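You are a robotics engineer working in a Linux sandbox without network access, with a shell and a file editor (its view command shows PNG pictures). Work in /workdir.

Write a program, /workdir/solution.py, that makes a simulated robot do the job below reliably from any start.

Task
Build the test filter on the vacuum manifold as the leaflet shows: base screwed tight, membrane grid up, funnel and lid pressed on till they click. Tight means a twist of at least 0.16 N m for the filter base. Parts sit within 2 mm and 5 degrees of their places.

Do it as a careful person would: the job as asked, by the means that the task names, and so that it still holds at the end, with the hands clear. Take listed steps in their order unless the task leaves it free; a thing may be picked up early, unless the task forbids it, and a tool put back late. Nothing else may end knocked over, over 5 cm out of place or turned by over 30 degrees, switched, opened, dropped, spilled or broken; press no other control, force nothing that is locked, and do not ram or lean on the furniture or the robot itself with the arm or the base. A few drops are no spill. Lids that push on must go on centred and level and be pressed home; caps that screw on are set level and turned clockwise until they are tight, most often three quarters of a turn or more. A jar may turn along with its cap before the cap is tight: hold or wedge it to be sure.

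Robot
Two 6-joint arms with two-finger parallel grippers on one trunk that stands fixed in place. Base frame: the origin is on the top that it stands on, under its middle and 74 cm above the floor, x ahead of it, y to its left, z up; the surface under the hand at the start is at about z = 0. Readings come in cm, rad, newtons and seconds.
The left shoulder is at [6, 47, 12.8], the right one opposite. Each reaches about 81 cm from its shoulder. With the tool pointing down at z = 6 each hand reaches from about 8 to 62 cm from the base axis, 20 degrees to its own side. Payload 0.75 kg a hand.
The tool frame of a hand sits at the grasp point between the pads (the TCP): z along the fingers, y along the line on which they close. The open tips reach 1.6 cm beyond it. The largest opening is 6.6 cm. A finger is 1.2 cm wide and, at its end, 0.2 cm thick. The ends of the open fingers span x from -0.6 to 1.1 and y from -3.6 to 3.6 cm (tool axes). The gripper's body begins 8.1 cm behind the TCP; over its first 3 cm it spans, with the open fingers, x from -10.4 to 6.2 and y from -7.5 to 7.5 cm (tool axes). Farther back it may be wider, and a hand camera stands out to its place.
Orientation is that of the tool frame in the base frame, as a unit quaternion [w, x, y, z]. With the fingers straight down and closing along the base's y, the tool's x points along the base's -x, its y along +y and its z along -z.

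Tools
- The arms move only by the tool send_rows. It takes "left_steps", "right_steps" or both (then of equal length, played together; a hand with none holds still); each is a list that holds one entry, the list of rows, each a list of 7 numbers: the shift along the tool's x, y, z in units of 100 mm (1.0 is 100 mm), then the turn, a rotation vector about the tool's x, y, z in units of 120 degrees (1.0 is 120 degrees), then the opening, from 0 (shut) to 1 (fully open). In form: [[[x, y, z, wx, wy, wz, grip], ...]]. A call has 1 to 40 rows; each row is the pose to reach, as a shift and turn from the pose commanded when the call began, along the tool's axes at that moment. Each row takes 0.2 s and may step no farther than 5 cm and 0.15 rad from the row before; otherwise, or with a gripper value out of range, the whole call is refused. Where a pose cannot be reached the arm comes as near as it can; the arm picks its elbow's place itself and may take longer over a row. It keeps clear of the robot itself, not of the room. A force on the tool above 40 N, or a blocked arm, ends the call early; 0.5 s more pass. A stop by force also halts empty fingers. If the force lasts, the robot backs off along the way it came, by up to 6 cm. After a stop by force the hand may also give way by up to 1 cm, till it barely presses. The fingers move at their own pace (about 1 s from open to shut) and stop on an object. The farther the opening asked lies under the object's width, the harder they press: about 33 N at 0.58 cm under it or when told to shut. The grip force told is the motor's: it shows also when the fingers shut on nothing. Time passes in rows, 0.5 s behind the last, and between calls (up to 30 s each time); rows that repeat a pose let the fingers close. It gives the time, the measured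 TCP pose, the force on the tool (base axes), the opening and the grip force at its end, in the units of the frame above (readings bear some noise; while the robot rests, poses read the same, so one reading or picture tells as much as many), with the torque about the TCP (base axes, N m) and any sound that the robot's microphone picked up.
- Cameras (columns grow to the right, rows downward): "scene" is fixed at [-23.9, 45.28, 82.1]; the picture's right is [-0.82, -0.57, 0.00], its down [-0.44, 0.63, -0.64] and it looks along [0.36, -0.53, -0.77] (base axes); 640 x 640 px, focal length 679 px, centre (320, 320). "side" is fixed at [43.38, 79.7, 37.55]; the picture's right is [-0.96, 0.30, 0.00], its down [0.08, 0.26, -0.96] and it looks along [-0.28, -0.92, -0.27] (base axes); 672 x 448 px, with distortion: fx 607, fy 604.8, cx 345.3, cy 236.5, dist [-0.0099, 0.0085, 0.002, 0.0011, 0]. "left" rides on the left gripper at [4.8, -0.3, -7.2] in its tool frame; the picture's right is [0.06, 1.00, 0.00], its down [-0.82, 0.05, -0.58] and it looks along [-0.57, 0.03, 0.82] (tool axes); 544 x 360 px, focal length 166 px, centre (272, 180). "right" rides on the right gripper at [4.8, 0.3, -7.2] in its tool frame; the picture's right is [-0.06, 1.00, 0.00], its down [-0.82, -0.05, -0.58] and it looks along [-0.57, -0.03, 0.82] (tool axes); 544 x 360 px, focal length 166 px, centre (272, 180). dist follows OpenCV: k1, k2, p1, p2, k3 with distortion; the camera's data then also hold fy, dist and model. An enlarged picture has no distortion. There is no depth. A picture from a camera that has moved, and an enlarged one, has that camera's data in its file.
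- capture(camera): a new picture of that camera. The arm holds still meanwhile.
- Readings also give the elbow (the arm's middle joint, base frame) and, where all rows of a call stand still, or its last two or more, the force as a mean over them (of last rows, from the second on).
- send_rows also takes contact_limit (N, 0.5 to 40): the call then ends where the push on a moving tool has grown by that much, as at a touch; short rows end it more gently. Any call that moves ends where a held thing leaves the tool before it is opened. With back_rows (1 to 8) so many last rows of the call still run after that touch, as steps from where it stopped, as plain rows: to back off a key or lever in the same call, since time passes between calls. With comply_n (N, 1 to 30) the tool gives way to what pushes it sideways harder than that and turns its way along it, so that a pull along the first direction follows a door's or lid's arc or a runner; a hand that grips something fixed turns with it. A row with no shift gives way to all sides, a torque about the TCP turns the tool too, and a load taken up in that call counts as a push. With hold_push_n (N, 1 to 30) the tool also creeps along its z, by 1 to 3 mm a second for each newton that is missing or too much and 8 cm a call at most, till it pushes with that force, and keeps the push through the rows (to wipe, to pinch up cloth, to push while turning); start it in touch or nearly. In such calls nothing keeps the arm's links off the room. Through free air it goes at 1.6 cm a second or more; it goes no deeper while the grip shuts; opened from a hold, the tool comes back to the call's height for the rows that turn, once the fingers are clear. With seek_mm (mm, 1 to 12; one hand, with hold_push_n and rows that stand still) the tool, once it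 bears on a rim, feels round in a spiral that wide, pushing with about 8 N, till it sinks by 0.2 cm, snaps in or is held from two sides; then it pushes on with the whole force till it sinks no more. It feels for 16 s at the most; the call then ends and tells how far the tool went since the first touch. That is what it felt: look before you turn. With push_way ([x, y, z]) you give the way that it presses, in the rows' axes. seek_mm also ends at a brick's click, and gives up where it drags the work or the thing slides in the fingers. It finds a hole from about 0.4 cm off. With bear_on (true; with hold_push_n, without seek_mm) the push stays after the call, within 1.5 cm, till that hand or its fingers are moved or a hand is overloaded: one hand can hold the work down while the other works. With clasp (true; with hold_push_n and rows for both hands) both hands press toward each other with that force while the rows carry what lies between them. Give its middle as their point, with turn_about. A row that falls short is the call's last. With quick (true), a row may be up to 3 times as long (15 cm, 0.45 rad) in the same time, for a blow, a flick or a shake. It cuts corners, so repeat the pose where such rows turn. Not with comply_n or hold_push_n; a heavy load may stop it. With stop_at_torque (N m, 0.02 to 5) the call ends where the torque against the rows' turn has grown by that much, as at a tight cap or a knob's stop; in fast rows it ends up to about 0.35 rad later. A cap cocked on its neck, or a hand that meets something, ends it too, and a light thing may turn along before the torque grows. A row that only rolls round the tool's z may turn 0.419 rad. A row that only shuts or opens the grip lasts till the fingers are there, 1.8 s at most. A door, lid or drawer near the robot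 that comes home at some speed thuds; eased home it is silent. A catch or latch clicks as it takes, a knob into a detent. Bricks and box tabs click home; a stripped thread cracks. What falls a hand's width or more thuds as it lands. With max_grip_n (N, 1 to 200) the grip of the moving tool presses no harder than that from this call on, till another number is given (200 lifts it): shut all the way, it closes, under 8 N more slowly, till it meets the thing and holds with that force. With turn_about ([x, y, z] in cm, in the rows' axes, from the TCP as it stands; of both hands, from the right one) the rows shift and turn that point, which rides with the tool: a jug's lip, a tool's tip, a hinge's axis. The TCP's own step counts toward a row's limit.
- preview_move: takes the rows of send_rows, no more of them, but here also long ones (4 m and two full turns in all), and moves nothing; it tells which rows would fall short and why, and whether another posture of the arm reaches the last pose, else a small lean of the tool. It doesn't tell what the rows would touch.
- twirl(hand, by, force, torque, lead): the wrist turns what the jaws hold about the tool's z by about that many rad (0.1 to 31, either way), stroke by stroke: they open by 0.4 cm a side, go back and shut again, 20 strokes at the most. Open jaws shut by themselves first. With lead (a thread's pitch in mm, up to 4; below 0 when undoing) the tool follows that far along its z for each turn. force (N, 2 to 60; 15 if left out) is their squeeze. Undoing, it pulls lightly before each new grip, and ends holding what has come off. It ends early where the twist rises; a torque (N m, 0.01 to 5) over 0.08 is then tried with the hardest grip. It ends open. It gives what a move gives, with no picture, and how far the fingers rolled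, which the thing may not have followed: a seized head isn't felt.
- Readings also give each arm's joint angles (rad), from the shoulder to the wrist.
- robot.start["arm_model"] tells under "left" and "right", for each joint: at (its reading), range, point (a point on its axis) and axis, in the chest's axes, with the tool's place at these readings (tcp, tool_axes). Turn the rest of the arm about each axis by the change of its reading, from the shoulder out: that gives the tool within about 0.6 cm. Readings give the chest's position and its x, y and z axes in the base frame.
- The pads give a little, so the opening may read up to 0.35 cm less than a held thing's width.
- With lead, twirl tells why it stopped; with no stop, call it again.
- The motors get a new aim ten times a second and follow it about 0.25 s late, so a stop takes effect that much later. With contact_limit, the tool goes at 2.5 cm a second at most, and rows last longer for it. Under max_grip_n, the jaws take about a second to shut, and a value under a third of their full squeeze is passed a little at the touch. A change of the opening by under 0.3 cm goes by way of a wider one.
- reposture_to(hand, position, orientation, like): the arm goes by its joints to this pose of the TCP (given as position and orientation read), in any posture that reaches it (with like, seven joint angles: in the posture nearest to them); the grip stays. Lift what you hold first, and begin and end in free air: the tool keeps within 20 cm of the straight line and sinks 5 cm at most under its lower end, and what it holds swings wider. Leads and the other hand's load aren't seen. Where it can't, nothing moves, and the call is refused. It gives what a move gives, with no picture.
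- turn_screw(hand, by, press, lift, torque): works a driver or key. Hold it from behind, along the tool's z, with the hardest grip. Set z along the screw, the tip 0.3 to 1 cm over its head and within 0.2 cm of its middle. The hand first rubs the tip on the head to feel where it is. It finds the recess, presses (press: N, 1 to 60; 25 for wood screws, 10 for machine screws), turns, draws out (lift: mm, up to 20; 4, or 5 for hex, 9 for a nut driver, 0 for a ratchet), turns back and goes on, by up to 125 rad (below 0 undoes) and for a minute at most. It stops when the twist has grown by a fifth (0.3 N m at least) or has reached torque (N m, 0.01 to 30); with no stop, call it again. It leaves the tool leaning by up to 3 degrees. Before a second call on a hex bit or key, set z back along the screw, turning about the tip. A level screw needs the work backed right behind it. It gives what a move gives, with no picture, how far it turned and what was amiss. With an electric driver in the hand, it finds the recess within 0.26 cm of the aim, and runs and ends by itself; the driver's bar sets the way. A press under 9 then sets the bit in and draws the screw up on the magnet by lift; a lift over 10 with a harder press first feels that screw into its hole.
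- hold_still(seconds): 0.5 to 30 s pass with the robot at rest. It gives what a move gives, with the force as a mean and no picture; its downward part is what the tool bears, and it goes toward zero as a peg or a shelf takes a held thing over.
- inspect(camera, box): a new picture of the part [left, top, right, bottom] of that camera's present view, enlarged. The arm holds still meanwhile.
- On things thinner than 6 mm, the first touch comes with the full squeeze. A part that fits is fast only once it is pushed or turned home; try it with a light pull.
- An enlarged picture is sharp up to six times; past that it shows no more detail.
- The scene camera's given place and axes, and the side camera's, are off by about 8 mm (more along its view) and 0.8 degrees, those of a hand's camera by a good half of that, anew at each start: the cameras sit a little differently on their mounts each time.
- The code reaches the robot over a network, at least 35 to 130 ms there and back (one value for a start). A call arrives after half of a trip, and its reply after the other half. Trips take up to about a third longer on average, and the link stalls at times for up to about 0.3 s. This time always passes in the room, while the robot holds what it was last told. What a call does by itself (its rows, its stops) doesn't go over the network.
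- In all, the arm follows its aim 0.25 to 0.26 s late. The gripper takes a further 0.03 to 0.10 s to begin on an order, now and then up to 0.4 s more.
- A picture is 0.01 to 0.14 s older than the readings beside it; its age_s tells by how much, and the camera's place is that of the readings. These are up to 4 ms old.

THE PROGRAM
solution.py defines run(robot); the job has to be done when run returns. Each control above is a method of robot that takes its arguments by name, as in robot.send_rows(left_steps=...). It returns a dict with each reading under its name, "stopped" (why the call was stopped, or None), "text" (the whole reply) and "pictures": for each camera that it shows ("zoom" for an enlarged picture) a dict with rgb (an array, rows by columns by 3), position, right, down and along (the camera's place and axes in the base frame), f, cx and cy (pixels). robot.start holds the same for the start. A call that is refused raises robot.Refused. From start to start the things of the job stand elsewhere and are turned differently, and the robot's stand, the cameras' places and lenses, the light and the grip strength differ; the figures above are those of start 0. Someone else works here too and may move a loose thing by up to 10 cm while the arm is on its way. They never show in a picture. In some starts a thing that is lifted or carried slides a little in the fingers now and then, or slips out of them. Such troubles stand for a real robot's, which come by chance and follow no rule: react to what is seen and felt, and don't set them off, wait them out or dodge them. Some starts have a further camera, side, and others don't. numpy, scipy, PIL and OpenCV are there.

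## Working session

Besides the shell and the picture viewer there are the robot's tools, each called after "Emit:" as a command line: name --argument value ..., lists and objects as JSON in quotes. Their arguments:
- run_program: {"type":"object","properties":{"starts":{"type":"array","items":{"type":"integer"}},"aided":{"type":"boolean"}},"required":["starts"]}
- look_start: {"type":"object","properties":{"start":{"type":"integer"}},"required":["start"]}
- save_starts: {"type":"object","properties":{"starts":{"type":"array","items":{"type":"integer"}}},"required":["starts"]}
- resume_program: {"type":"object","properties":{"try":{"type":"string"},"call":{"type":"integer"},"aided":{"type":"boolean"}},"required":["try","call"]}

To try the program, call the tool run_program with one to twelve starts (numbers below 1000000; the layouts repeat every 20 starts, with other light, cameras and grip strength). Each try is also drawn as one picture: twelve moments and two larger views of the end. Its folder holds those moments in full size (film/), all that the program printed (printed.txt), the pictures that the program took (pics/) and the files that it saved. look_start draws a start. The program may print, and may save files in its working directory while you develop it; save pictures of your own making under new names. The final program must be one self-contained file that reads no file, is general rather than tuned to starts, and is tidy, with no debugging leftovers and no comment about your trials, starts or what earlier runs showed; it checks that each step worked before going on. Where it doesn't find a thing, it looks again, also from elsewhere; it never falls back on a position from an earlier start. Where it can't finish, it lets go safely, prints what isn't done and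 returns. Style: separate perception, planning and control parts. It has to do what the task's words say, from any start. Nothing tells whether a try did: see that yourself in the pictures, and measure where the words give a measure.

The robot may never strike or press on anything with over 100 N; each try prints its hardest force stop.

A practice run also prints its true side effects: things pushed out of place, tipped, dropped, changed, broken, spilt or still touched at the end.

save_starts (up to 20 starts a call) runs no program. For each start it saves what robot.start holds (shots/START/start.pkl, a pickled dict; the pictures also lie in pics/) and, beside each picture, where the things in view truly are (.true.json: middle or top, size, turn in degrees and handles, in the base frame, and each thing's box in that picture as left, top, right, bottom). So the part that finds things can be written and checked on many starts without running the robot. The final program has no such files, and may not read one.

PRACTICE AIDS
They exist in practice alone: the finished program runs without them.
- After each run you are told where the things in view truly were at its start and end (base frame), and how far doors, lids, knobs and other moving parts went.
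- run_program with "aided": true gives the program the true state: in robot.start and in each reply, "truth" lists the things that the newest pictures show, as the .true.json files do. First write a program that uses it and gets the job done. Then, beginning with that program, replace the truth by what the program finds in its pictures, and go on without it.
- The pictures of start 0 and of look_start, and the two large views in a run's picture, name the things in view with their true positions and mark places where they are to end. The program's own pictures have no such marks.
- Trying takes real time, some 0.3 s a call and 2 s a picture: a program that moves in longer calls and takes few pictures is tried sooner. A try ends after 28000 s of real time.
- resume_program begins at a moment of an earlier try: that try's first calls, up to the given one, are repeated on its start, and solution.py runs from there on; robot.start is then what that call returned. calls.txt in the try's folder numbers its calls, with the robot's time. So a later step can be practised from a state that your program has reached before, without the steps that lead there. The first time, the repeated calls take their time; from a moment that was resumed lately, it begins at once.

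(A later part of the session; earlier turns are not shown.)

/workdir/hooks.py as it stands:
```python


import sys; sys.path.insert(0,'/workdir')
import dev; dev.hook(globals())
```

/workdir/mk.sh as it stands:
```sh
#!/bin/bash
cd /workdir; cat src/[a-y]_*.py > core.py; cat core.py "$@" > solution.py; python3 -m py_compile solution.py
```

```bash
cd /workdir; ./mk.sh hooks.py; cd /tmp/sm && python3 -c "import runpy; runpy.run_path('/workdir/solution.py')"; cat /workdir/src/f_arm.py
```

```text
# ======================================================================================
# Control: the cameras and the arms
# ======================================================================================


class Trouble(Exception):
    """A step has not worked."""


class Link:
    """Passes calls on to the robot, and counts the snap fits that are heard to be fast."""

    def __init__(self, robot):
        self.robot, self.start = robot, robot.start
        self.clicks = self.pops = 0

    @property
    def snaps(self):
        return self.clicks - self.pops

    def call(self, name, **arguments):
        try:
            reply = getattr(self.robot, name)(**arguments)
        except self.robot.Refused as refusal:
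            raise Trouble(f"the robot has refused a call ({refusal})") from refusal
        heard = " ".join(re.findall("heard:.*", reply["text"]))
        self.clicks += heard.count("snap") + heard.count("click")
        self.pops += heard.count("pop")
        return reply


class Eye:
    """A camera, and the pose of what carries it."""
    sight = 2.0             # how far aside its measures can be trusted, in heights of the camera

    def __init__(self, link, name, pose=np.eye(4)):
        picture = link.start["pictures"][name]
        self.link, self.name, self.pose = link, name, pose
        self.mount = inverse(pose) @ camera_pose(picture)       # where the robot says it sits on its carrier
        self.camera = self.mount                                # where it has been measured to sit
        self.bench = bench_colour(picture["rgb"])
        self.first = View(picture, self.bench)

    def look(self, points=None):
        """A view in the base frame, enlarged about the points if any are given."""
        if points is None:
            picture = self.link.call("capture", camera=self.name)["pictures"][self.name]
        else:
            pixels = self.first.project(apply(self.first.camera @ inverse(self.pose @ self.camera), points))
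            box = zoom_box(pixels, self.first.size)
            picture = self.link.call("inspect", camera=self.name, box=box)["pictures"]["zoom"]
        self.pose = camera_pose(picture) @ inverse(self.mount)
        return View(picture, self.bench, self.pose @ self.camera)

    def fingers(self):
        return []

    def measure_part(self, part, guess, shift, tilt, search):
        view = self.look(apply(guess, part_body(part, 0.5 + 0.7 * search)))
        seen_through = part is FUNNEL and reach_down(part, guess, self.pose) > 0
        hidden = cover(view, [] if seen_through else self.fingers())
        fallen = part.drums and tilt_of(guess) > 0.5
        fit = fit_shape(view, lambda eye: solid_contours(part, eye) if fallen else rim_contours(part.rims, eye),
                        guess, shift, tilt, search, hidden)
        if part is DISC:        # its empty recess in the base has the same outline
            fit.support *= 1 - view.share("orange", apply(fit.pose, round_body([(1.2, DISC.height)]))).mean()
        return fit

    def track(self, part, pose):
        """The pose of a part that has just been seen at about that one."""
        fit = self.measure_part(part, pose, 0.5, 0.03, 0.6)
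        if fit.support < 0.45:
            raise Trouble("it is not seen clearly")
        return fit.pose

    def identify(self, part, spot, any_way_up=False):
        """The part's pose, if a close look shows it at that spot."""
        fit = self.measure_part(part, upright(spot), (1.5, 1.5, 0.3), 0.05, 1.0)
        if any_way_up and part.lies and fit.support < 0.8:
            view = self.look(spot + part_body(part, 3.5))
            other = fit_any_way_up(view, part, spot, cover(view, self.fingers()))
            fit = other if tilt_of(other.pose) > 0.5 and other.support > 0.6 else fit
        if fit.support < 0.5 or fit.count < 30:
            return None
        if part is DISC and self.identify(RING, spot) is not None:      # the membrane has the same outline
            return None
        return fit.pose


class Arm(Eye):
    """An arm with the camera on its gripper. All poses are as this arm reads them."""
    sight = 1.2

    def __init__(self, link, hand):
        self.hand, self.opening = hand, 1.0
        self.note(link.start)
        super().__init__(link, hand, self.pose)
        self.home = pointing_down(FEET[hand] * (0, 0.9, 0) + (21, 0, 30), 0)

    def note(self, reply):
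        w, *xyz = reply[f"{self.hand}_orientation"]
        self.pose = make_pose(reply[f"{self.hand}_position"], Rotation.from_quat([*xyz, w]).as_matrix())
        self.width, self.elbow = reply[f"{self.hand}_width"], np.array(reply[f"{self.hand}_elbow"])
        self.force = np.array(reply[f"{self.hand}_ft_force"])
        return reply

    # ---- moving -----------------------------------------------------------------------

    def steps(self, path, origin):
        rows, last = [], np.zeros(3)
        for leg in (inverse(origin) @ pose for pose in path):
            vector = turn_vector(leg[:3, :3])
            if np.linalg.norm(vector - last) > np.pi:       # more than half a turn from the origin
                vector *= 1 - 2 * np.pi / np.linalg.norm(vector)
            rows.append([*leg[:3, 3] / 10, *vector / (2 * np.pi / 3), self.opening])
            last = vector
        return {f"{self.hand}_steps": [np.array(rows).tolist()]}

    def send(self, path, origin, **options):
        return self.note(self.link.call("send_rows", **self.steps(path, origin), **options))

    def preview(self, route):
        """What the robot has against a route; nothing if it is in reach."""
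        path = fill_in([self.pose] + route, 8.0, 0.5)
        text = self.link.call("preview_move", **self.steps(path, self.pose))["text"]
        return text if "fall short" in text else ""

    def follow(self, route, stride=3.0, **options):
        """Moves along straight legs through these poses."""
        path = [self.pose] + fill_in([self.pose] + route, stride)
        for first in range(0, len(path) - 1, 40):
            reply = self.send(path[first + 1:first + 41], path[first], **options)
            if reply["stopped"]:
                raise Trouble(reply["stopped"])

    def settle(self, goal, across, along, stride=0.5, slack=3.5):
        """Creeps to a pose, against the joints' friction, till the readings agree with it.

        It rises or sinks in short strides, and sinks only while it is in line with the goal. It
        gives up where it bears on something, or trails the way down by more than the slack.
        """
        start, asked = self.pose[2, 3], 0.0
        for _ in range(14 + int(abs(goal[2, 3] - start) / stride)):
            error = offset(self.pose, goal)
            if aside(self.pose, goal) < across and abs(error[2]) < along and np.linalg.norm(error[3:]) < 0.02:
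                return
            step = error * (0.8, 0.8, 0.8, 0.4, 0.4, 0.7)
            in_line = aside(self.pose, goal) < across + 0.12
            step[2] = np.clip(step[2], -stride * in_line, stride * (1.0 if in_line else 0.5))
            asked += step[2]
            if self.pose[2, 3] - start - asked > slack or (asked < 0 and self.force[2] > 18):
                return
            self.follow([make_pose(self.pose[:3, 3] + step[:3], turn(step[3:]) @ self.pose[:3, :3])], 1.0)

    def guide(self, aim, gaps, across):
        """Comes down to each of these heights over a goal that aim() measures anew; gives the goal."""
        goal = aim()
        for gap in gaps:
            for _ in range(3):
                self.settle(over(goal, self.pose, gap), across + 0.03 * gap, 0.12 + 0.1 * gap)
                if self.pose[2, 3] - goal[2, 3] > gap + 1.0:
                    raise Trouble("something is in the way")
                goal = aim()
                if aside(self.pose, over(goal, self.pose, gap)) < 2 * across + 0.03 * gap:
                    break
        return goal

    def grip(self, width):
        self.opening = float(np.clip(width / OPENING, 0, 1))
        self.send([self.pose] * 3, self.pose)

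    def push(self, force, **options):
        """Bears straight down with that force."""
        self.send([self.pose] * 7, self.pose, hold_push_n=force, push_way=(-self.pose[2, :3]).tolist(), **options)

    def swing(self, angle):
        """Swings the tool down about a point of the upper arm.

        That loads shoulder and elbow as a force from straight below does, and leaves the wrist
        slack, so that what the fingers press on is not shoved sideways.
        """
        pivot = make_pose(0.6 * (FEET[self.hand] + UP * SHOULDER) + 0.4 * self.elbow)
        axis = turn(UP * bearing(self.hand, self.pose[:3, 3]))[:, 1]
        angles = np.linspace(0, angle, int(abs(angle) / 0.02) + 2)[1:]
        self.send([pivot @ make_pose(rotation=turn(axis * a)) @ inverse(pivot) @ self.pose for a in angles], self.pose)

    def roll(self, angle, pace, **options):
        """Turns clockwise about the tool's own axis, by that pace a row; tells whether it has been stopped."""
        angles = np.linspace(0, angle, int(abs(angle) / pace) + 2)[1:]
        path = [self.pose @ make_pose(rotation=turn((0, 0, angle))) for angle in angles]
        return bool(self.send(path, self.pose, **options)["stopped"])

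    # ---- looking ----------------------------------------------------------------------

    def fingers(self):
        return [apply(self.pose, body) for body in finger_bodies(self.width)]

    def calibrate(self):
        """Measures where the camera sits from how it sees the open fingertips."""
        self.bench = bench_colour(self.look().rgb)
        view = self.look(apply(self.pose, [(x, y, z) for x in (-1, 2) for y in (-5, 5) for z in (-1, 2.5)]))
        fit = fit_shape(view, lambda eye: finger_contours(self.width), self.pose, 0.8, 0.008, 1.5)
        if fit.support > 0.8:
            self.camera = inverse(fit.pose) @ view.camera
        return fit.support > 0.8

    def measure_manifold(self, guess, built, tilt, search, load=None):
        """Fits the manifold's plate; then tilts that pose till the parts built on it fit as well."""
        view = self.look(apply(guess, rectangle(*PLATE[:2] + 1 + 0.6 * search, PLATE[2], 2)))
        carried = [apply(load.pose, part_body(load.part))] if load else []
        hidden = cover(view, self.fingers() + carried + [apply(guess, body) for body in manifold_bodies(built)])
        fit = fit_shape(view, lambda eye: plate_contours(), guess, (2, 2, 0.5), tilt, search, hidden)
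        if built:
            hidden = cover(view, self.fingers() + ([] if load and load.part is FUNNEL else carried))
            stack = refine_shape(view, lambda eye: stack_contours(built, eye), fit.pose, 0.01, 0.02,
                                 view.focal / 14, hidden)
            fit.pose = stack.pose if stack.count > 12 else fit.pose
        return fit
```

Emit:
run_program --starts '[149,150,156,158,159,160,161,162,163,164,165,166]' --aided true

```text
start 149: the program ran to its end; ended at 728 s after 840 calls; force stops 0; side effects: none; picture: runs/035_start149/film.png
truly, at the start (base frame, cm): support disc middle [9.4, -5.5, 0.5], turned -36.0 degrees; membrane ring middle [10.2, -17.2, 0.5], turned 62.0 degrees; filter base middle [2.4, -29.6, 1.8], turned -68.0 degrees; filter funnel middle [16.0, 29.9, 3.8], turned 58.0 degrees; vented lid middle [9.9, 5.3, 1.3], turned -101.0 degrees; leaflet middle [42.8, -15.9, 13.3], turned -90.0 degrees
truly, at the end (base frame, cm): support disc middle [18.0, -5.0, 11.2], turned -124.0 degrees; membrane ring middle [18.0, -5.0, 11.6], turned 38.0 degrees; filter base middle [18.0, -5.0, 9.3], turned -164.0 degrees; filter funnel middle [18.0, -5.0, 14.5], turned -31.0 degrees; vented lid middle [18.0, -5.0, 18.8], turned 143.0 degrees; leaflet middle [42.8, -15.9, 13.3], turned -90.0 degrees
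The filter is built.

start 150: the program ran to its end; ended at 767 s after 829 calls; force stops 0; side effects: none; picture: runs/035_start150/film.png
truly, at the start (base frame, cm): support disc middle [33.7, 19.5, 0.5], turned -33.0 degrees; membrane ring middle [9.7, -0.1, 0.5], turned 153.0 degrees; filter base middle [3.1, -20.1, 1.8], turned 33.0 degrees; filter funnel middle [20.9, 19.4, 3.8], turned -125.0 degrees; vented lid middle [10.7, 18.4, 1.3], turned 45.0 degrees; leaflet middle [38.5, -11.5, 13.3], turned -104.0 degrees
truly, at the end (base frame, cm): support disc middle [18.0, -5.0, 11.2], turned -88.0 degrees; membrane ring middle [18.0, -5.0, 11.6], turned 143.0 degrees; filter base middle [18.0, -5.0, 9.3], turned -29.0 degrees; filter funnel middle [18.0, -5.0, 14.5], turned 107.0 degrees; vented lid middle [18.0, -5.0, 18.8], turned -61.0 degrees; leaflet middle [38.5, -11.5, 13.3], turned -104.0 degrees
The filter is built.

start 156: the program ran to its end; ended at 545 s after 643 calls; force stops 0; side effects: none; picture: runs/035_start156/film.png
truly, at the start (base frame, cm): support disc middle [28.0, 10.9, 0.5], turned 34.0 degrees; membrane ring middle [18.6, -24.2, 0.5], turned 106.0 degrees; filter base middle [26.9, -33.6, 1.8], turned 145.0 degrees; filter funnel middle [7.0, -11.0, 3.8], turned -91.0 degrees; vented lid middle [11.2, 9.9, 1.3], turned 48.0 degrees; leaflet middle [43.9, -14.9, 13.3], turned -87.0 degrees
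truly, at the end (base frame, cm): support disc middle [18.0, -5.0, 11.2], turned 110.0 degrees; membrane ring middle [18.0, -5.0, 11.6], turned 44.0 degrees; filter base middle [18.0, -5.0, 9.3], turned 98.0 degrees; filter funnel middle [18.0, -5.0, 14.5], turned -165.0 degrees; vented lid middle [18.0, -5.0, 18.8], turned -52.0 degrees; leaflet middle [43.9, -14.9, 13.3], turned -87.0 degrees
The filter is built.

start 158: the program ran to its end; ended at 133 s after 163 calls; force stops 10, the hardest at 58 N; side effects: test base is still touched; picture: runs/035_start158/film.png
truly, at the start (base frame, cm): support disc middle [9.2, -0.7, 0.5], turned 115.0 degrees; membrane ring middle [14.5, -35.0, 0.5], turned -112.0 degrees; filter base middle [2.3, -14.4, 1.8], turned -175.0 degrees; filter funnel middle [13.9, 19.0, 3.8], turned -79.0 degrees; vented lid middle [35.8, 28.6, 1.3], turned -179.0 degrees; leaflet middle [36.4, -1.8, 13.3], turned -99.0 degrees
truly, at the end (base frame, cm): support disc middle [9.2, -0.7, 0.5], turned 115.0 degrees; membrane ring middle [14.5, -35.0, 0.5], turned -112.0 degrees; filter base middle [18.0, -5.0, 9.9], turned 52.0 degrees; filter funnel middle [13.9, 19.0, 3.8], turned -79.0 degrees; vented lid middle [35.8, 28.6, 1.3], turned -179.0 degrees; leaflet middle [36.4, -1.8, 13.3], turned -99.0 degrees
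filter base: stopped in row 1 (right hand): the force on the tool passed its limit at 47 N (the readings are from after the stop); the commanded pose is now the measured one
filter base: stopped in row 1 (right hand): the force on the tool passed its limit at 45 N (the readings are from after the stop); the commanded pose is now the measured one
filter base: stopped in row 1 (right hand): the force on the tool passed its limit at 53 N (the readings are from after the stop); the commanded pose is now the measured one
filter base: stopped in row 4 (right hand): the force on the tool passed its limit at 58 N (the readings are from after the stop); the commanded pose is now the measured one
filter base: stopped in row 1 (right hand): the force on the tool passed its limit at 43 N (the readings are from after the stop); the commanded pose is now the measured one
filter base: stopped in row 1 (right hand): the force on the tool passed its limit at 44 N (the readings are from after the stop); the commanded pose is now the measured one
filter base: stopped in row 4 (right hand): the force on the tool passed its limit at 47 N (the readings are from after the stop); the commanded pose is now the measured one
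filter base: stopped in row 4 (right hand): the force on the tool passed its limit at 56 N (the readings are from after the stop); the commanded pose is now the measured one
filter base: stopped in row 4 (right hand): the force on the tool passed its limit at 46 N (the readings are from after the stop); the commanded pose is now the measured one
Stopped: the filter base could not be fitted.
Stopped: stopped in row 4 (right hand): the force on the tool passed its limit at 54 N (the readings are from after the stop); the commanded pose is now the measured one.
Not done: filter base, support disc, membrane ring, filter funnel, vented lid.

start 159: the program ran to its end; ended at 176 s after 227 calls; force stops 10, the hardest at 57 N; side effects: test base is still touched; picture: runs/035_start159/film.png
truly, at the start (base frame, cm): support disc middle [5.0, -14.6, 0.5], turned 107.0 degrees; membrane ring middle [24.3, 10.7, 0.5], turned -101.0 degrees; filter base middle [15.3, 12.8, 1.8], turned -94.0 degrees; filter funnel middle [23.4, -4.0, 3.8], turned 62.0 degrees; vented lid middle [30.6, -34.7, 1.3], turned 159.0 degrees
truly, at the end (base frame, cm): support disc middle [5.0, -14.6, 0.5], turned 107.0 degrees; membrane ring middle [24.3, 10.7, 0.5], turned -101.0 degrees; filter base middle [12.0, -5.0, 9.9], turned 64.0 degrees; filter funnel middle [23.4, -4.0, 3.8], turned 62.0 degrees; vented lid middle [30.6, -34.7, 1.3], turned 159.0 degrees; leaflet middle [-20.2, -1.8, 13.3], turned 92.0 degrees
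filter base: stopped in row 1 (right hand): the force on the tool passed its limit at 57 N (the readings are from after the stop); the commanded pose is now the measured one
filter base: stopped in row 1 (right hand): the force on the tool passed its limit at 52 N (the readings are from after the stop); the commanded pose is now the measured one
filter base: stopped in row 1 (right hand): the force on the tool passed its limit at 49 N (the readings are from after the stop); the commanded pose is now the measured one
filter base: stopped in row 4 (right hand): the force on the tool passed its limit at 57 N (the readings are from after the stop); the commanded pose is now the measured one
filter base: stopped in row 1 (right hand): the force on the tool passed its limit at 50 N (the readings are from after the stop); the commanded pose is now the measured one
filter base: stopped in row 3 (right hand): the force on the tool passed its limit at 47 N (the readings are from after the stop); the commanded pose is now the measured one
filter base: stopped in row 4 (right hand): the force on the tool passed its limit at 56 N (the readings are from after the stop); the commanded pose is now the measured one
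filter base: stopped in row 3 (right hand): the force on the tool passed its limit at 47 N (the readings are from after the stop); the commanded pose is now the measured one
filter base: stopped in row 4 (right hand): the force on the tool passed its limit at 54 N (the readings are from after the stop); the commanded pose is now the measured one
Stopped: the filter base could not be fitted.
Stopped: stopped in row 4 (right hand): the force on the tool passed its limit at 53 N (the readings are from after the stop); the commanded pose is now the measured one.
Not done: filter base, support disc, membrane ring, filter funnel, vented lid.

start 160: the program ran to its end; ended at 679 s after 754 calls; force stops 0; side effects: none; picture: runs/035_start160/film.png
truly, at the start (base frame, cm): support disc middle [31.2, 22.1, 0.5], turned 89.0 degrees; membrane ring middle [16.1, -36.8, 0.5], turned -167.0 degrees; filter base middle [28.6, -19.2, 1.8], turned 140.0 degrees; filter funnel middle [28.5, 1.0, 3.8], turned 145.0 degrees; vented lid middle [10.1, 32.0, 1.3], turned 159.0 degrees; leaflet middle [51.2, -4.2, 13.3], turned -89.0 degrees
truly, at the end (base frame, cm): support disc middle [18.0, -5.0, 11.2], turned -57.0 degrees; membrane ring middle [18.0, -5.0, 11.6], turned 158.0 degrees; filter base middle [18.0, -5.0, 9.3], turned 54.0 degrees; filter funnel middle [18.0, -5.0, 14.5], turned 63.0 degrees; vented lid middle [18.0, -5.0, 18.8], turned 101.0 degrees
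filter base: it is not seen clearly
membrane ring: stopped in row 17 (right hand): the held thing left the tool; the commanded pose is now the measured one
The filter is built.

start 161: the program ran to its end; ended at 788 s after 925 calls; force stops 0; side effects: none; picture: runs/035_start161/film.png
truly, at the start (base frame, cm): support disc middle [32.0, 16.6, 0.5], turned -159.0 degrees; membrane ring middle [6.0, -33.7, 0.5], turned -25.0 degrees; filter base middle [1.5, -14.9, 1.8], turned -5.0 degrees; filter funnel middle [19.5, 15.7, 3.8], turned 66.0 degrees; vented lid middle [0.1, 23.3, 1.3], turned -119.0 degrees; leaflet middle [43.5, -14.8, 13.3], turned -103.0 degrees
truly, at the end (base frame, cm): support disc middle [18.0, -5.0, 11.2], turned 60.0 degrees; membrane ring middle [18.0, -5.1, 11.6], turned 56.0 degrees; filter base middle [18.0, -5.0, 9.3], turned -68.0 degrees; filter funnel middle [18.0, -5.0, 14.5], turned 9.0 degrees; vented lid middle [18.0, -5.0, 18.8], turned -140.0 degrees; leaflet middle [43.5, -14.8, 13.3], turned -103.0 degrees
support disc: it is not where it was seen
The filter is built.

start 162: the program ran to its end; ended at 755 s after 847 calls; force stops 0; side effects: none; picture: runs/035_start162/film.png
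truly, at the start (base frame, cm): support disc middle [20.0, 6.1, 0.5], turned 104.0 degrees; membrane ring middle [8.5, 22.5, 0.5], turned 56.0 degrees; filter base middle [17.5, 21.3, 1.8], turned 28.0 degrees; filter funnel middle [7.7, -12.4, 3.8], turned -51.0 degrees; vented lid middle [22.4, -9.0, 1.3], turned 22.0 degrees
truly, at the end (base frame, cm): support disc middle [12.0, 5.0, 11.2], turned -99.0 degrees; membrane ring middle [12.1, 5.0, 11.6], turned 153.0 degrees; filter base middle [12.0, 5.0, 9.3], turned 117.0 degrees; filter funnel middle [12.0, 5.0, 14.5], turned -6.0 degrees; vented lid middle [12.0, 5.0, 18.8], turned 36.0 degrees
The filter is built.

start 163: the program ran to its end; ended at 705 s after 737 calls; force stops 0; side effects: none; picture: runs/035_start163/film.png
truly, at the start (base frame, cm): support disc middle [30.8, 11.8, 0.5], turned 0.0 degrees; membrane ring middle [12.6, -25.7, 0.5], turned 63.0 degrees; filter base middle [29.6, -10.3, 1.8], turned -116.0 degrees; filter funnel middle [9.5, 32.3, 3.8], turned 40.0 degrees; vented lid middle [0.6, 20.4, 1.3], turned -17.0 degrees; leaflet middle [48.9, -1.4, 13.3], turned -89.0 degrees
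truly, at the end (base frame, cm): support disc middle [18.0, 5.0, 11.2], turned 54.0 degrees; membrane ring middle [18.0, 5.0, 11.6], turned 113.0 degrees; filter base middle [18.0, 5.0, 9.3], turned -45.0 degrees; filter funnel middle [18.0, 5.0, 14.5], turned 114.0 degrees; vented lid middle [18.0, 5.0, 18.8], turned 84.0 degrees
The filter is built.

start 164: the program ran to its end; ended at 863 s after 980 calls; force stops 0; side effects: none; picture: runs/035_start164/film.png
truly, at the start (base frame, cm): support disc middle [24.1, 39.6, 0.5], turned -73.0 degrees; membrane ring middle [5.7, -9.3, 0.5], turned 128.0 degrees; filter base middle [20.1, -17.1, 1.8], turned -146.0 degrees; filter funnel middle [9.1, 12.6, 3.8], turned 50.0 degrees; vented lid middle [16.2, 28.8, 1.3], turned 50.0 degrees
truly, at the end (base frame, cm): support disc middle [18.0, 5.0, 11.2], turned -49.0 degrees; membrane ring middle [25.3, 42.4, 0.5], turned 57.0 degrees; filter base middle [18.0, 5.0, 9.3], turned 53.0 degrees; filter funnel middle [34.4, 23.5, 2.9], turned 161.0 degrees; vented lid middle [14.6, 31.5, 1.3], turned 63.0 degrees
filter base: it is not seen clearly
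filter funnel: it has not clicked
filter funnel: it has not clicked
filter funnel: it has not clicked
filter funnel: it has not clicked
filter funnel: it has not clicked
filter funnel: it has not clicked
filter funnel: it has not clicked
filter funnel: it has not clicked
filter funnel: it has not clicked
Stopped: the filter funnel could not be fitted.
Not done: filter funnel, vented lid.

start 165: the program ran to its end; ended at 1074 s after 1291 calls; force stops 0; side effects: none; picture: runs/035_start165/film.png
truly, at the start (base frame, cm): support disc middle [1.5, 8.7, 0.5], turned -96.0 degrees; membrane ring middle [25.8, -7.9, 0.5], turned -130.0 degrees; filter base middle [15.4, -15.4, 1.8], turned 73.0 degrees; filter funnel middle [3.7, -11.6, 3.8], turned -136.0 degrees; vented lid middle [24.7, 19.8, 1.3], turned 10.0 degrees; leaflet middle [47.2, -4.0, 13.3], turned -96.0 degrees
truly, at the end (base frame, cm): support disc middle [3.6, 3.9, 0.5], turned -94.0 degrees; membrane ring middle [25.8, -7.9, 0.5], turned -130.0 degrees; filter base middle [18.0, 5.0, 9.3], turned 132.0 degrees; filter funnel middle [3.7, -11.6, 3.8], turned -136.0 degrees; vented lid middle [24.7, 19.8, 1.3], turned 10.0 degrees
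support disc: it is not seen clearly
support disc: neither arm gets at it
support disc: it was not found on the bench
support disc: it was not found on the bench
support disc: it was not found on the bench
support disc: it was not found on the bench
support disc: it was not found on the bench
support disc: it was not found on the bench
support disc: it was not found on the bench
Stopped: the support disc could not be fitted.
Not done: support disc, membrane ring, filter funnel, vented lid.

start 166: the program ran to its end; ended at 614 s after 721 calls; force stops 0; side effects: none; picture: runs/035_start166/film.png
truly, at the start (base frame, cm): support disc middle [7.4, 10.0, 0.5], turned -177.0 degrees; membrane ring middle [11.3, -23.1, 0.5], turned -93.0 degrees; filter base middle [10.8, -7.4, 1.8], turned 85.0 degrees; filter funnel middle [15.4, 16.0, 3.8], turned -48.0 degrees; vented lid middle [35.7, 10.1, 1.3], turned 85.0 degrees; leaflet middle [43.6, -18.9, 13.3], turned -91.0 degrees
truly, at the end (base frame, cm): membrane ring middle [18.0, -5.0, 11.6], turned 174.0 degrees; filter base middle [18.0, -5.0, 9.3], turned 97.0 degrees; filter funnel middle [18.0, -5.0, 14.5], turned -100.0 degrees; vented lid middle [18.0, -5.0, 18.8], turned -22.0 degrees; leaflet middle [43.6, -18.9, 13.3], turned -91.0 degrees
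The filter is built.
```

```bash
cd /workdir; cat lg; cat hooks.py; cat dev.py | head -80; echo; grep -an "screw_tight\|has_entered\|misfit\|set_on" runs/035_start158/log.txt | head -30
```

```text
#!/bin/bash
# brief log: ./lg runs/NNN_startS [extra-regex]
grep -aE "=====|!!!|PLACED|heard|STOP|END|put_down|twirl|${2:-zzzz}" $1/log.txt | cut -c1-${W:-170}


import sys; sys.path.insert(0,'/workdir')
import dev; dev.hook(globals())
"""dev-only hooks: logs every call and saves every fit with an overlay"""
import pickle, cv2, numpy as np, os, sys, time
np.set_printoptions(precision=2, suppress=True, linewidth=170)
OUT=open('log.txt','a'); N=[0]; CALL=[0]; TRUTH={}
def pr(*a): print(f'[{CALL[0]}]',*a,file=OUT,flush=True)
def tr(part):
    t=TRUTH.get(part.name.split()[-1]); return '' if t is None else f"T{t['centre'][:2]} z{t['foot_top_z'][0]} tilt{t['tilt']} yaw{t['yaw']}"
KEYS=('position','orientation','ft_force','mean force','ft_torque','width','grip_force','joint angles','elbow')
LIMIT=[1500]
class Abort(Exception): pass
class Spy:
    def __init__(s,r): s._r=r; s.start=r.start; s.Refused=r.Refused; s._t(r.start)
    def _t(s,r):
        for t in r.get('truth') or []: TRUTH[t['name'].split()[-1]]=t
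    def __getattr__(s,n):
        def f(**k):
            if CALL[0]>LIMIT[0]: raise Abort()
            r=getattr(s._r,n)(**k); CALL[0]+=1; s._t(r)
            ex=[l for l in r['text'].split('\n') if not l.startswith(('time','chest','left joints','right joints','every row','stops so far','stopped')) and not l.split(':')[0].endswith(KEYS)]
            o={a:b for a,b in k.items() if 'steps' not in a and a not in('contact_limit','push_way')}
            if n=='preview_move':
                if ex: pr('preview',ex[0][22:100])
            elif n in('inspect','capture'):
                if 'heard' in r['text']: pr(n,[l for l in ex if 'heard' in l])
            else:
                h='left' if 'left_steps' in k or k.get('hand')=='left' else 'right'
                if ex or r['stopped'] or o: pr('CALL',n if n!='send_rows' else '',o or '',('STOP '+r['stopped']) if r['stopped'] else '',[e[:120] for e in ex] or '',*[r.get(f'{h}_{x}','') for x in('position','ft_force','ft_torque','width')])
                else: pr('      .',h[0],len(k[h+'_steps'][0]),*[r.get(f'{h}_{x}','') for x in('position','ft_force','ft_torque','width')])
            return r
        return f
def overlay(G,view,cs,F,hidden):
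    img=cv2.resize(view.rgb[:,:,::-1],None,fx=2,fy=2,interpolation=cv2.INTER_CUBIC)
    for c in cs:
        U=view.project(G['apply'](F.pose,c.points)); H=view.sample(hidden,U) if hidden is not None else 0*U[:,0]
        for u,h in zip(U,H):
            if np.all(abs(u)<1e4): cv2.circle(img,tuple(int(x) for x in np.round(((u+0.5)*2-0.5)*16)),36,(255,255,0) if h>.5 else (0,0,255),-1,cv2.LINE_AA,4)
    cv2.putText(img,f"{F.support:.2f} {F.count} t{np.degrees(G['tilt_of'](F.pose)):.0f}",(5,90),0,1.5,(0,255,255),3); return img
def hook(G):
    fit=G['fit_shape']
    def fit_shape(view,shape,guess,shift,tilt,search=0.0,hidden=None,**k):
        F=fit(view,shape,guess,shift,tilt,search,hidden,**k); N[0]+=1; fr=sys._getframe(1); part=fr.f_locals.get('part')
        what=part.name.split()[-1] if part else fr.f_code.co_name.split('_')[-1]
        name=f'f{N[0]:03d}_{what}_{fr.f_back.f_code.co_name}'
        img=overlay(G,view,shape(G['apply'](G['inverse'](F.pose),view.camera[:3,3])),F,hidden); cv2.imwrite(name+'.jpg',img,[cv2.IMWRITE_JPEG_QUALITY,80])
        arm=fr.f_locals.get('self')
        pickle.dump(dict(pic=view.picture,bench=view.bench,camera=view.camera,guess=guess,pose=F.pose,hidden=None if hidden is None else np.packbits(hidden>.5),args=(shift,tilt,search),truth=dict(TRUTH),call=CALL[0],support=F.support,tool=getattr(arm,'pose',None),hand=getattr(arm,'name',None),width=getattr(arm,'width',None)),open(name+'.pk','wb'))
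        pr('  ',name,f'sup {F.support:.2f} n {F.count}','pos',F.pose[:3,3],'d',F.pose[:3,3]-guess[:3,3],'tilt',np.degrees(G['turn_between'](G['UP'],F.pose[:3,2]))[:2].round(1),tr(part) if part else '')
        return F
    G['fit_shape']=fit_shape
    anyw=G['fit_any_way_up']
    def fit_any(view,part,spot,hidden):
        F=anyw(view,part,spot,hidden); N[0]+=1; name=f'f{N[0]:03d}_{part.name.split()[-1]}_any'
        img=overlay(G,view,G['solid_contours'](part,G['apply'](G['inverse'](F.pose),view.camera[:3,3])),F,hidden); cv2.imwrite(name+'.jpg',img,[cv2.IMWRITE_JPEG_QUALITY,80])
        pickle.dump(dict(pic=view.picture,bench=view.bench,camera=view.camera,spot=spot,pose=F.pose,hidden=np.packbits(hidden>.5),truth=dict(TRUTH),call=CALL[0],support=F.support),open(name+'.pk','wb'))
        pr('  ',name,f'sup {F.support:.2f} n {F.count}','mid',G['apply'](F.pose,G['UP']*part.height/2),'tilt %.0f'%np.degrees(G['tilt_of'](F.pose)),tr(part)); return F
    G['fit_any_way_up']=fit_any
    init=G['View'].__init__
    def vinit(s,picture,bench,camera=None): init(s,picture,bench,camera); s.picture=picture; s.bench=bench
    G['View'].__init__=vinit
    def wrap(cls,name,after=None,before=None):
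        f=getattr(G.get(cls),name,None)
        if f is None: return
        def g(s,*a,**k):
            c=CALL[0]
            if before: before(s,*a,**k)
            try: r=f(s,*a,**k)
            except G['Trouble'] as t:
                if not getattr(t,'seen',0): t.seen=1; pr('!!!',name,t)
                raise
            if after: after(s,r,CALL[0]-c,*a,**k)
            return r
        setattr(G[cls],name,g)
    deg=lambda P:np.degrees(P[:2,2]).round(1)
    wrap('Arm','settle',lambda s,r,n,goal,*a,**k:pr('   settle',n,'err mm',(G['offset'](goal,s.pose)[:3]*10).round(1),'deg %.1f'%np.degrees(np.linalg.norm(G['offset'](goal,s.pose)[3:]))))
    cur=[None]
    def begin(s,p): cur[0]=p; pr('=====',p.name,tr(p))
    wrap('Job','install',before=begin)
    wrap('Job','go_over',lambda s,r,n,arm,part,spot,*a:pr('over',arm.hand,spot[:3,3],r and 'yaw %.0f lean %.0f'%(np.degrees(r[0]),np.degrees(G['lean'](r[1]))),n,'calls'))
    wrap('Job','measure_hold',lambda s,r,n,*a,**k:pr('   hold',G['inverse'](s.load.hold)[:3,3],deg(G['inverse'](s.load.hold)),s.load.arm.width))
    wrap('Job','misfit',lambda s,r,n,*a:pr('misfit',r[:3,3],deg(r),tr(s.load.part)))

88:[84] set_on
128:[116] misfit [-0.02 -0.07  0.64] [0.1 0.1] T[18.0, -5.0] z8.1 tilt0 yaw130.0
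133:[119] misfit [-0.37 -0.02  0.55] [0.5 0.1] T[18.0, -5.0] z8.1 tilt0 yaw54.0
142:[124] set_on
146:[126] misfit [-0.4  -0.02  0.54] [0.7 0.1] T[18.0, -5.0] z8.1 tilt0 yaw53.0
154:[130] set_on
158:[132] misfit [-0.41 -0.03  0.55] [ 0.7 -0. ] T[18.0, -5.0] z8.1 tilt0 yaw54.0
172:[140] set_on
176:[142] misfit [-0.52 -0.06  0.5 ] [2.3 0. ] T[18.0, -5.0] z8.1 tilt0 yaw54.0
184:[146] set_on
188:[148] misfit [-0.44 -0.04  0.54] [ 0.8 -0.3] T[18.0, -5.0] z8.1 tilt0 yaw54.0
```

```bash
cd /workdir; cat src/a_base.py src/b_shapes.py src/e_plan.py
```

```text
"""Builds the test filter on the vacuum manifold.

The parts are found in the scene camera, then measured, held and guided with the hand
cameras: the outlines of the known shapes are fitted to enlarged pictures, so that the held
part and its seat are both known in the frame of the fingers, whatever the arm's own errors.

Lengths are in cm and angles in rad. A pose is a 4 x 4 matrix.
"""
import re
from dataclasses import dataclass, replace
from itertools import product

import cv2
import numpy as np
from scipy.ndimage import gaussian_filter1d, maximum_filter
from scipy.spatial.transform import Rotation

# ======================================================================================
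# Geometry
# ======================================================================================

UP = np.array([0.0, 0.0, 1.0])
FINGERS_DOWN = np.diag([-1.0, 1.0, -1.0])


def make_pose(position=(0, 0, 0), rotation=np.eye(3)):
    pose = np.eye(4)
    pose[:3, :3], pose[:3, 3] = rotation, position
    return pose


def inverse(pose):
    return make_pose(-pose[:3, :3].T @ pose[:3, 3], pose[:3, :3].T)


def apply(pose, points):
    return np.asarray(points) @ pose[:3, :3].T + pose[:3, 3]


def turn(vector):
    return Rotation.from_rotvec(vector).as_matrix()


def turn_vector(rotation):
    return Rotation.from_matrix(rotation).as_rotvec()


def turn_between(a, b):
    """The smallest rotation vector that takes the unit vector a to b."""
    normal = np.cross(a, b)
    size = np.linalg.norm(normal)
    return normal * np.arctan2(size, a @ b) / max(size, 1e-12)


def offset(start, end):
    """The shift and the rotation vector from one pose to another."""
    return np.r_[end[:3, 3] - start[:3, 3], turn_vector(end[:3, :3] @ start[:3, :3].T)]


def upright(position, yaw=0.0):
    return make_pose(position, turn(UP * yaw))


def pointing_down(position, yaw):
    return make_pose(position, turn(UP * yaw) @ FINGERS_DOWN)


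def levelled(pose, height):
    """Where a thing stands upright on the bench that seems to lean, as seen by a hand at that height.

    An arm misreads its tilt, so all that it sees is turned about the hand.
    """
    return upright((pose[:3, 3] + pose[:3, 2] * (height - pose[2, 3])) * (1, 1, 0), yaw_of(pose))


def yaw_of(pose):
    """The heading of a thing that stands upright or of a tool that points down."""
    return np.arctan2(-pose[0, 1], pose[1, 1])


def aside(pose, other):
    """How far apart two poses are, seen from above."""
    return np.hypot(*(pose[:2, 3] - other[:2, 3]))


def tilt_of(pose):
    """How far a thing is tipped from upright."""
    return np.arccos(np.clip(pose[2, 2], -1, 1))


def lean(pose):
    """How far the tool leans from pointing down."""
    return np.pi - tilt_of(pose)


def ramp(values, low, high):
    """0 at low, 1 at high, and level beyond both."""
    return np.clip((values - low) / (high - low), 0.0, 1.0)


# ======================================================================================
# The things of the job
# ======================================================================================


@dataclass(frozen=True)
class Rim:
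    """A circular edge of a round part, and how it shows in a picture."""
    radius: float
    height: float
    side: str          # the stretch that shows: "near", "far", or all of it from "under" the part
    channel: str       # the colour channel that steps across it
    inside: int        # +1 where that channel is higher inside the circle, else -1
    outline: bool = False


@dataclass(frozen=True)
class Part:
    name: str
    colour: str
    radius: float
    band: tuple        # the heights between which the part is that wide
    height: float
    grip: tuple        # its width where it is gripped, and the height of the fingertips there
    seat: float        # the height of its foot above the bench, once it is in place
    entry: float       # how far it sinks to there from where it first can touch
    lead: float        # how much of that way it is led, before it is let go or pushed
    rims: tuple        # what shows of it from above
    drums: tuple = ()  # its shape from any side, as cylinders: radius, from, to, colour channel
    marks: tuple = ()  # rims that tell its ends apart from the side or from below
    lies: tuple = ()   # the tilts, in degrees, at which it comes to rest when it has fallen over


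BASE = Part("filter base", "orange", 2.88, (2.1, 3.2), 3.6, (5.7, 1.05), 7.5, 1.45, 0.45, (
    Rim(2.91, 3.15, "far", "orange", 1, True), Rim(2.9, 2.14, "near", "orange", 1, True),
    Rim(2.46, 3.57, "far", "orange", 1, True), Rim(2.44, 3.6, "near", "light", 1),
    Rim(2.125, 3.43, "far", "light", -1)),
    ((1.8, 0.0, 2.14, "orange"), (2.9, 2.14, 3.15, "orange"), (2.46, 3.15, 3.57, "orange")),
    (Rim(0.95, 0.0, "under", "light", 1),), (65, 180))
DISC = Part("support disc", "steel", 2.1, (0.1, 0.9), 1.0, (4.2, 0.48), 10.72, 0.4, 0.25, (
    Rim(2.09, 0.9, "far", "dull", 1, True), Rim(2.09, 0.9, "near", "plain", 1, True)))
RING = Part("membrane ring", "green", 2.44, (0.0, 1.0), 1.0, (4.9, 0.3), 11.1, 0.65, 0.45, (
    Rim(2.425, 1.0, "far", "green", 1, True), Rim(2.425, 0.0, "near", "green", 1, True),
    Rim(2.13, 1.0, "near", "green", -1), Rim(2.13, 0.88, "far", "light", 1)))
FUNNEL = Part("filter funnel", "clear", 2.87, (0.0, 7.5), 7.5, (5.7, 4.4), 10.7, 1.4, 0.45, (
    Rim(2.89, 7.45, "far", "cool", 1, True), Rim(2.875, 1.3, "near", "cool", 1, True),
    Rim(2.16, 1.5, "far", "light", -1), Rim(2.555, 1.8, "far", "light", 1)),
    ((2.87, 0.0, 1.3, "grey"), (2.88, 1.3, 7.45, "cool")), (Rim(2.875, 1.3, "near", "cool", 1),), (90, 180))
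LID = Part("vented lid", "blue", 2.95, (0.7, 1.05), 2.6, (1.8, 1.55), 17.55, 0.7, 0.36, (
    Rim(2.9, 1.0, "far", "blue", 1, True), Rim(2.9, 0.7, "near", "blue", 1, True),
    Rim(0.9, 2.45, "far", "blue", -1), Rim(0.9, 1.1, "near", "blue", -1)))
PARTS = (BASE, DISC, RING, FUNNEL, LID)
CAPPED = replace(LID, grip=(FUNNEL.grip[0], FUNNEL.seat + FUNNEL.grip[1] - LID.seat))   # held by the funnel under it

PLATE = np.array([8.44, 4.96, 0.8])     # the manifold's plate: half length, half width, top
NIPPLE = 9.0                            # the top of its nipple
TAB = np.array([10.75, 1.2, 0.2])       # the lugs at its ends
EASEL = np.array([9.65, 21.0, 26.5])    # the leaflet's easel: half depth, half width, top


# One finger in the tool frame, with y counted from its pad: the corners of its tip's outline
# as the hand camera sees it, and its whole body.
FINGERTIP = np.array([(1.24, 0.86, -0.9), (0.62, 0.14, 1.6), (0.62, 0, 1.6), (-0.38, 0, 1.6), (-0.78, 0, -0.9)])
FINGER = np.vstack([FINGERTIP, [(2.25, 1.9, -4.5), (-1.75, 0, -4.5), (1.95, 0, -4.5), (-1.75, 1.9, -4.5)]])

OPENING = 6.6                           # of the open fingers
TIP = 1.6                               # how far they reach beyond the TCP


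def stack_top(built):
    return built[-1].seat + built[-1].height if built else NIPPLE


# ======================================================================================
# Planning: clear grasps and routes
# ======================================================================================

FEET = {"left": np.array([6.0, 47.0, 0.0]), "right": np.array([6.0, -47.0, 0.0])}    # of the arms
SHOULDER = 12.8                         # its height
REACH = 59.0                            # from the shoulder to the wrist, with a little to spare
WRIST = 20.0                            # how far it is behind the TCP
MAX_LEAN = 1.0                          # of the tool near the bench
SLANTS = ((0, 10, -10, 20, -20, -32), (-50, 90, -90, -140))     # of holds, in degrees: gentle, and for fallen parts


@dataclass
class Block:
    """An obstacle on the bench: an upright box with rounded corners, or with no sides a cylinder."""
    pose: np.ndarray
    radius: float
    top: float
    half: tuple = (0.0, 0.0)

    def distance(self, points):
        flat = apply(inverse(self.pose), points)[..., :2]
        side = np.linalg.norm(np.maximum(abs(flat) - self.half, 0), axis=-1) - self.radius
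        above = points[..., 2] - self.top
        return np.hypot(np.maximum(side, 0), np.maximum(above, 0)) + np.minimum(np.maximum(side, above), 0)


def robot_blocks():
    pole = [Block(upright((x, 0, 0)), radius, top)
            for x, radius, top in ((0, 4.6, 4.5), (0, 3.3, 9), (-2, 2, 16), (-5, 2, 26), (-8, 2, 60))]
    return pole + [Block(upright(foot), 9.0, 2.0) for foot in FEET.values()]


def manifold_blocks(pose, built):
    return [Block(pose, 0, PLATE[2], PLATE[:2]), Block(pose, 1.7, 5.8, (8.5, 0)),
            Block(pose, 3.0 if built else 1.5, stack_top(built))]


def part_block(part, pose):
    body = apply(pose, part_body(part))
    middle = body.mean(0) * (1, 1, 0)
    return Block(upright(middle), np.hypot(*(body - middle)[:, :2].T).max(), body[:, 2].max())


def easel_blocks(pose):
    """The leaning leaflet as a flight of steps, and the wall behind it."""
    depth, width, top = EASEL
    steps = [Block(pose @ upright((depth * rise, 0, 0)), 0, top * (rise + 1 / 16), (depth * (1 - rise), width))
             for rise in np.arange(8) / 8]
    return steps + [Block(pose @ upright((depth + 15, 0, 0)), 0, 100, (10, 60))]


def gripper_points(opening):
    """Points on the outside of the gripper, in the tool frame."""
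    fingers = [(0.2 + x * (0.6 + 0.2 * back), side * (opening / 2 + 0.2 + 0.3 * back), TIP - back)
               for back in (0, 2, 4, 6, 8) for x in (-1, 1) for side in (-1, 1)]
    rail = [(x, y, z) for x in (-3, 0, 3) for y in np.linspace(-7.5, 7.5, 7) for z in (-8.1, -12)]
    mounts = ((4, -6.5), (6.2, -6.5), (6.2, -11), (-6, -9), (-10.4, -10), (-14, -12), (-14, -17))
    return np.array(fingers + rail + [(x, y, z) for x, z in mounts for y in (-2.5, 0, 2.5)])


def distances(blocks, points):
    return np.min([block.distance(points) for block in blocks], axis=0)


def clearances(blocks, poses, points):
    """For each pose of the tool, how near these points of it come to any block."""
    return distances(blocks, np.array([apply(pose, points) for pose in poses])).min(-1)


def raised(pose, height):
    return make_pose(UP * height) @ pose


def over(goal, pose, gap):
    """The tool's pose at a gap above a goal, for a tool that comes straight down from this pose.

    The arm misreads its tilt, so what stands upright seems to lean: the tool keeps to the place
    where the goal's axis passes its present height.
    """
    height = pose[2, 3] - goal[2, 3]
    return make_pose(UP * gap + height * (goal[:3, 2] / goal[2, 2] - UP) * (lean(goal) < 0.12)) @ goal


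def blend(start, end, share):
    step = share * offset(start, end)
    return make_pose(start[:3, 3] + step[:3], turn(step[3:]) @ start[:3, :3])


def fill_in(poses, stride, swing=0.12):
    """The poses along straight legs through these, at most a stride and a swing apart."""
    path = []
    for start, end in zip(poses, poses[1:]):
        leg = offset(start, end)
        count = int(max(np.linalg.norm(leg[:3]) / stride, np.linalg.norm(leg[3:]) / swing)) + 1
        path += [blend(start, end, (k + 1) / count) for k in range(count)]
    return path


def bearing(hand, position):
    """The heading from the arm's foot to a place."""
    return np.arctan2(*(position - FEET[hand])[1::-1])


def headroom(hand, pose):
    """How much higher the arm can hold the tool than in this pose."""
    wrist = apply(pose, -UP * WRIST) - FEET[hand]
    return np.sqrt(max(REACH ** 2 - wrist[0] ** 2 - wrist[1] ** 2, 0)) + SHOULDER - wrist[2]


def spare_reach(hand, part, places):
    """How much farther from the arm a part could lie, and the fingers still get over it."""
    farthest = np.sqrt(REACH ** 2 - (part.height + 3 + WRIST - SHOULDER) ** 2)
    return farthest - np.linalg.norm((places - FEET[hand])[..., :2], axis=-1)


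def wrist_roll(hand, pose):
    return (yaw_of(pose) - bearing(hand, pose[:3, 3]) + np.pi) % (2 * np.pi) - np.pi


def halfway(hand, start, goal, place):
    """The tool over a place, with its wrist rolled half of the way: the short way round may be barred."""
    return pointing_down(place, bearing(hand, place) + (wrist_roll(hand, start) + wrist_roll(hand, goal)) / 2)


def plain_hold(part, slant=0.0):
    """A hold is the tool's pose in the frame of the part. This one leans about the line of closing."""
    beyond = min(part.height - part.grip[1], 2 * TIP) / 2       # from the middle of the contact to the fingertips
    balance = max(part.grip[1] - 2, 0) * (1 - np.cos(slant))    # a tall part that lies is held nearer to its middle
    contact = pointing_down(UP * (part.grip[1] + beyond + 0.4 * abs(np.sin(slant)) - balance), 0)
    forward = beyond * (1 - abs(slant) / np.pi) - TIP
    return contact @ make_pose(rotation=turn((0, slant, 0))) @ make_pose(UP * forward)


def squared(hold):
    """The same hold on a round part, closing along the part's y axis."""
    return upright((0, 0, 0), -yaw_of(hold)) @ hold


def tool_pose(pose, yaw, hold):
    """The tool's pose, as near to a heading as can be, that has this hold on a round part at that pose."""
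    ahead = np.cross(turn(UP * yaw)[:, 1], pose[:3, 2])
    ahead /= np.linalg.norm(ahead)
    return make_pose(pose[:3, 3], np.column_stack([ahead, np.cross(pose[:3, 2], ahead), pose[:3, 2]])) @ squared(hold)


def reach_down(part, pose, tool):
    """How far the fingertips are below the top of a part."""
    return apply(pose, part_body(part))[:, 2].max() - apply(tool, UP * TIP)[2]


def setting_down(part, hold):
    """The hold, seen from the spot where the part is put: upright if the tool can lean so far, else on its side."""
    if lean(hold) < MAX_LEAN:
        return hold
    return min((lying(part, way * np.radians(88)) @ squared(hold) for way in (1, -1)), key=lean)


def stance_room(pose, blocks):
    """How much room the open gripper has on its way down to a pose."""
    return clearances(blocks, [raised(pose, height) for height in (0, 4, 8)], gripper_points(OPENING)).min()


def stance_choices(hand, pose, holds, blocks, tried, best_roll):
    """(heading, hold) for the tool on a part at that pose, the best first: clear of all else, upright, untried."""
    ahead, body, choices = bearing(hand, pose[:3, 3]), gripper_points(OPENING)[20:], []
    for roll in np.radians(np.arange(-165, 166, 15)):
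        if abs(turn(UP * (ahead + roll))[:, 1] @ pose[:3, 2]) > 0.14:
            continue
        for hold in holds:
            tool = tool_pose(pose, ahead + roll, hold)
            room = stance_room(tool, blocks)
            if room > 0.3 and lean(tool) < MAX_LEAN and apply(tool, body)[:, 2].min() > 1.2:
                alike = sum(np.linalg.norm(offset(tool, other) * (0.1, 0.1, 0.1, 1, 1, 1)) < 0.4 for other in tried)
                cost = 3 / min(room, 5.0) + 12 * max(lean(hold), lean(tool)) + 0.5 * abs(abs(roll) - best_roll)
                choices.append((cost + 2 * alike, ahead + roll, hold))
    return [choice[1:] for choice in sorted(choices, key=lambda choice: choice[0])]


def route_choices(hand, start, goal, blocks, points, lowest):
    """Clear routes, the best first: up, across by way of a corner, and down."""
    def at_height(pose, height):
        return raised(pose, max(min(height - pose[2, 3], headroom(hand, pose)), 0))

    middle = (start[:3, 3] + goal[:3, 3]) / 2
    corners = [middle] + [np.array([x, y, 0]) for x in (13, 20, 27) for y in (start[1, 3], middle[1], goal[1, 3])]
    needed, routes = min(1.5, clearances(blocks, [start, goal], points).min() - 0.3), []
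    for height in np.unique(np.maximum([middle[2], 12, 16, 20, 24, 28], max(min(start[2, 3], goal[2, 3]), lowest))):
        for corner in corners:
            between = at_height(halfway(hand, start, goal, corner * (1, 1, 0)), height)
            route = [start, at_height(start, height), between, at_height(goal, height), goal]
            room = clearances(blocks, fill_in(route, 2.0, 0.25), points)
            if room.min() > needed and between[2, 3] >= min(start[2, 3], goal[2, 3]) - 0.1:
                length = np.linalg.norm(np.diff([pose[:3, 3] for pose in route], axis=0), axis=1).sum()
                routes.append((length + 2 * np.maximum(4 - room, 0).sum(), route[1:]))
    return [route for _, route in sorted(routes, key=lambda entry: entry[0])]


def free_spots(part, hands, blocks):
    """Places on the bench with room around them that all these hands reach, the best first."""
    spots = grid((8, -30), (32, 30), 1.0).reshape(-1, 3)
    spare = np.min([spare_reach(hand, part, spots) for hand in hands], axis=0)
    low, high = (distances(blocks, spots + UP * height) for height in (0, part.grip[1] + 9))
    merit = np.min([low - part.radius, high - 5, spare], axis=0)
    order = np.argsort(0.02 * np.linalg.norm(spots - (18, 0, 0), axis=1) - np.minimum(merit, 5))
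    return [spots[i] for i in order if low[i] > part.radius + 1.5 and spare[i] > 0.5]


class Bench:
    """What is known of the things on the bench."""

    def __init__(self):
        self.site = None                    # where the manifold stands
        self.manifold = None                # its pose, as the building arm reads it
        self.built = []                     # the parts that are in place on it
        self.easel = []
        self.loose = list(PARTS)            # the parts that lie on the bench
        self.poses = {}                     # how they were last seen
        self.misses = []                    # spots where a close look has not found the part that is sought
        self.stops = []                     # spots where it has been put down before
        self.tried = []                     # poses of the tool in which it has not been got hold of

    def fixtures(self):
        return robot_blocks() + ([] if self.site is None else manifold_blocks(self.site, self.built))

    def blocks(self, without=None):
        parts = [part_block(part, pose) for part, pose in self.poses.items() if part is not without]
        return self.fixtures() + self.easel + parts

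    def seat(self, part):
        return self.manifold @ make_pose(UP * part.seat)

    def open_spots(self, eye, sight):
        """A grid over the bench, and where on it a loose part may lie within sight of an eye."""
        spots = grid((-8, -50), (50, 50), 0.35)
        blocks = robot_blocks() + [Block(upright(spot), 2.0, 1.0) for spot in self.misses]
        return spots, ((distances(blocks, spots) > 0) & (distances(self.easel, spots + UP * 3) > -1.5)
                       & (np.linalg.norm((spots - eye)[..., :2], axis=-1) < sight * eye[2]))

    def strike_out(self, part):
        self.misses.append(self.poses.pop(part)[:3, 3] * (1, 1, 0))
```

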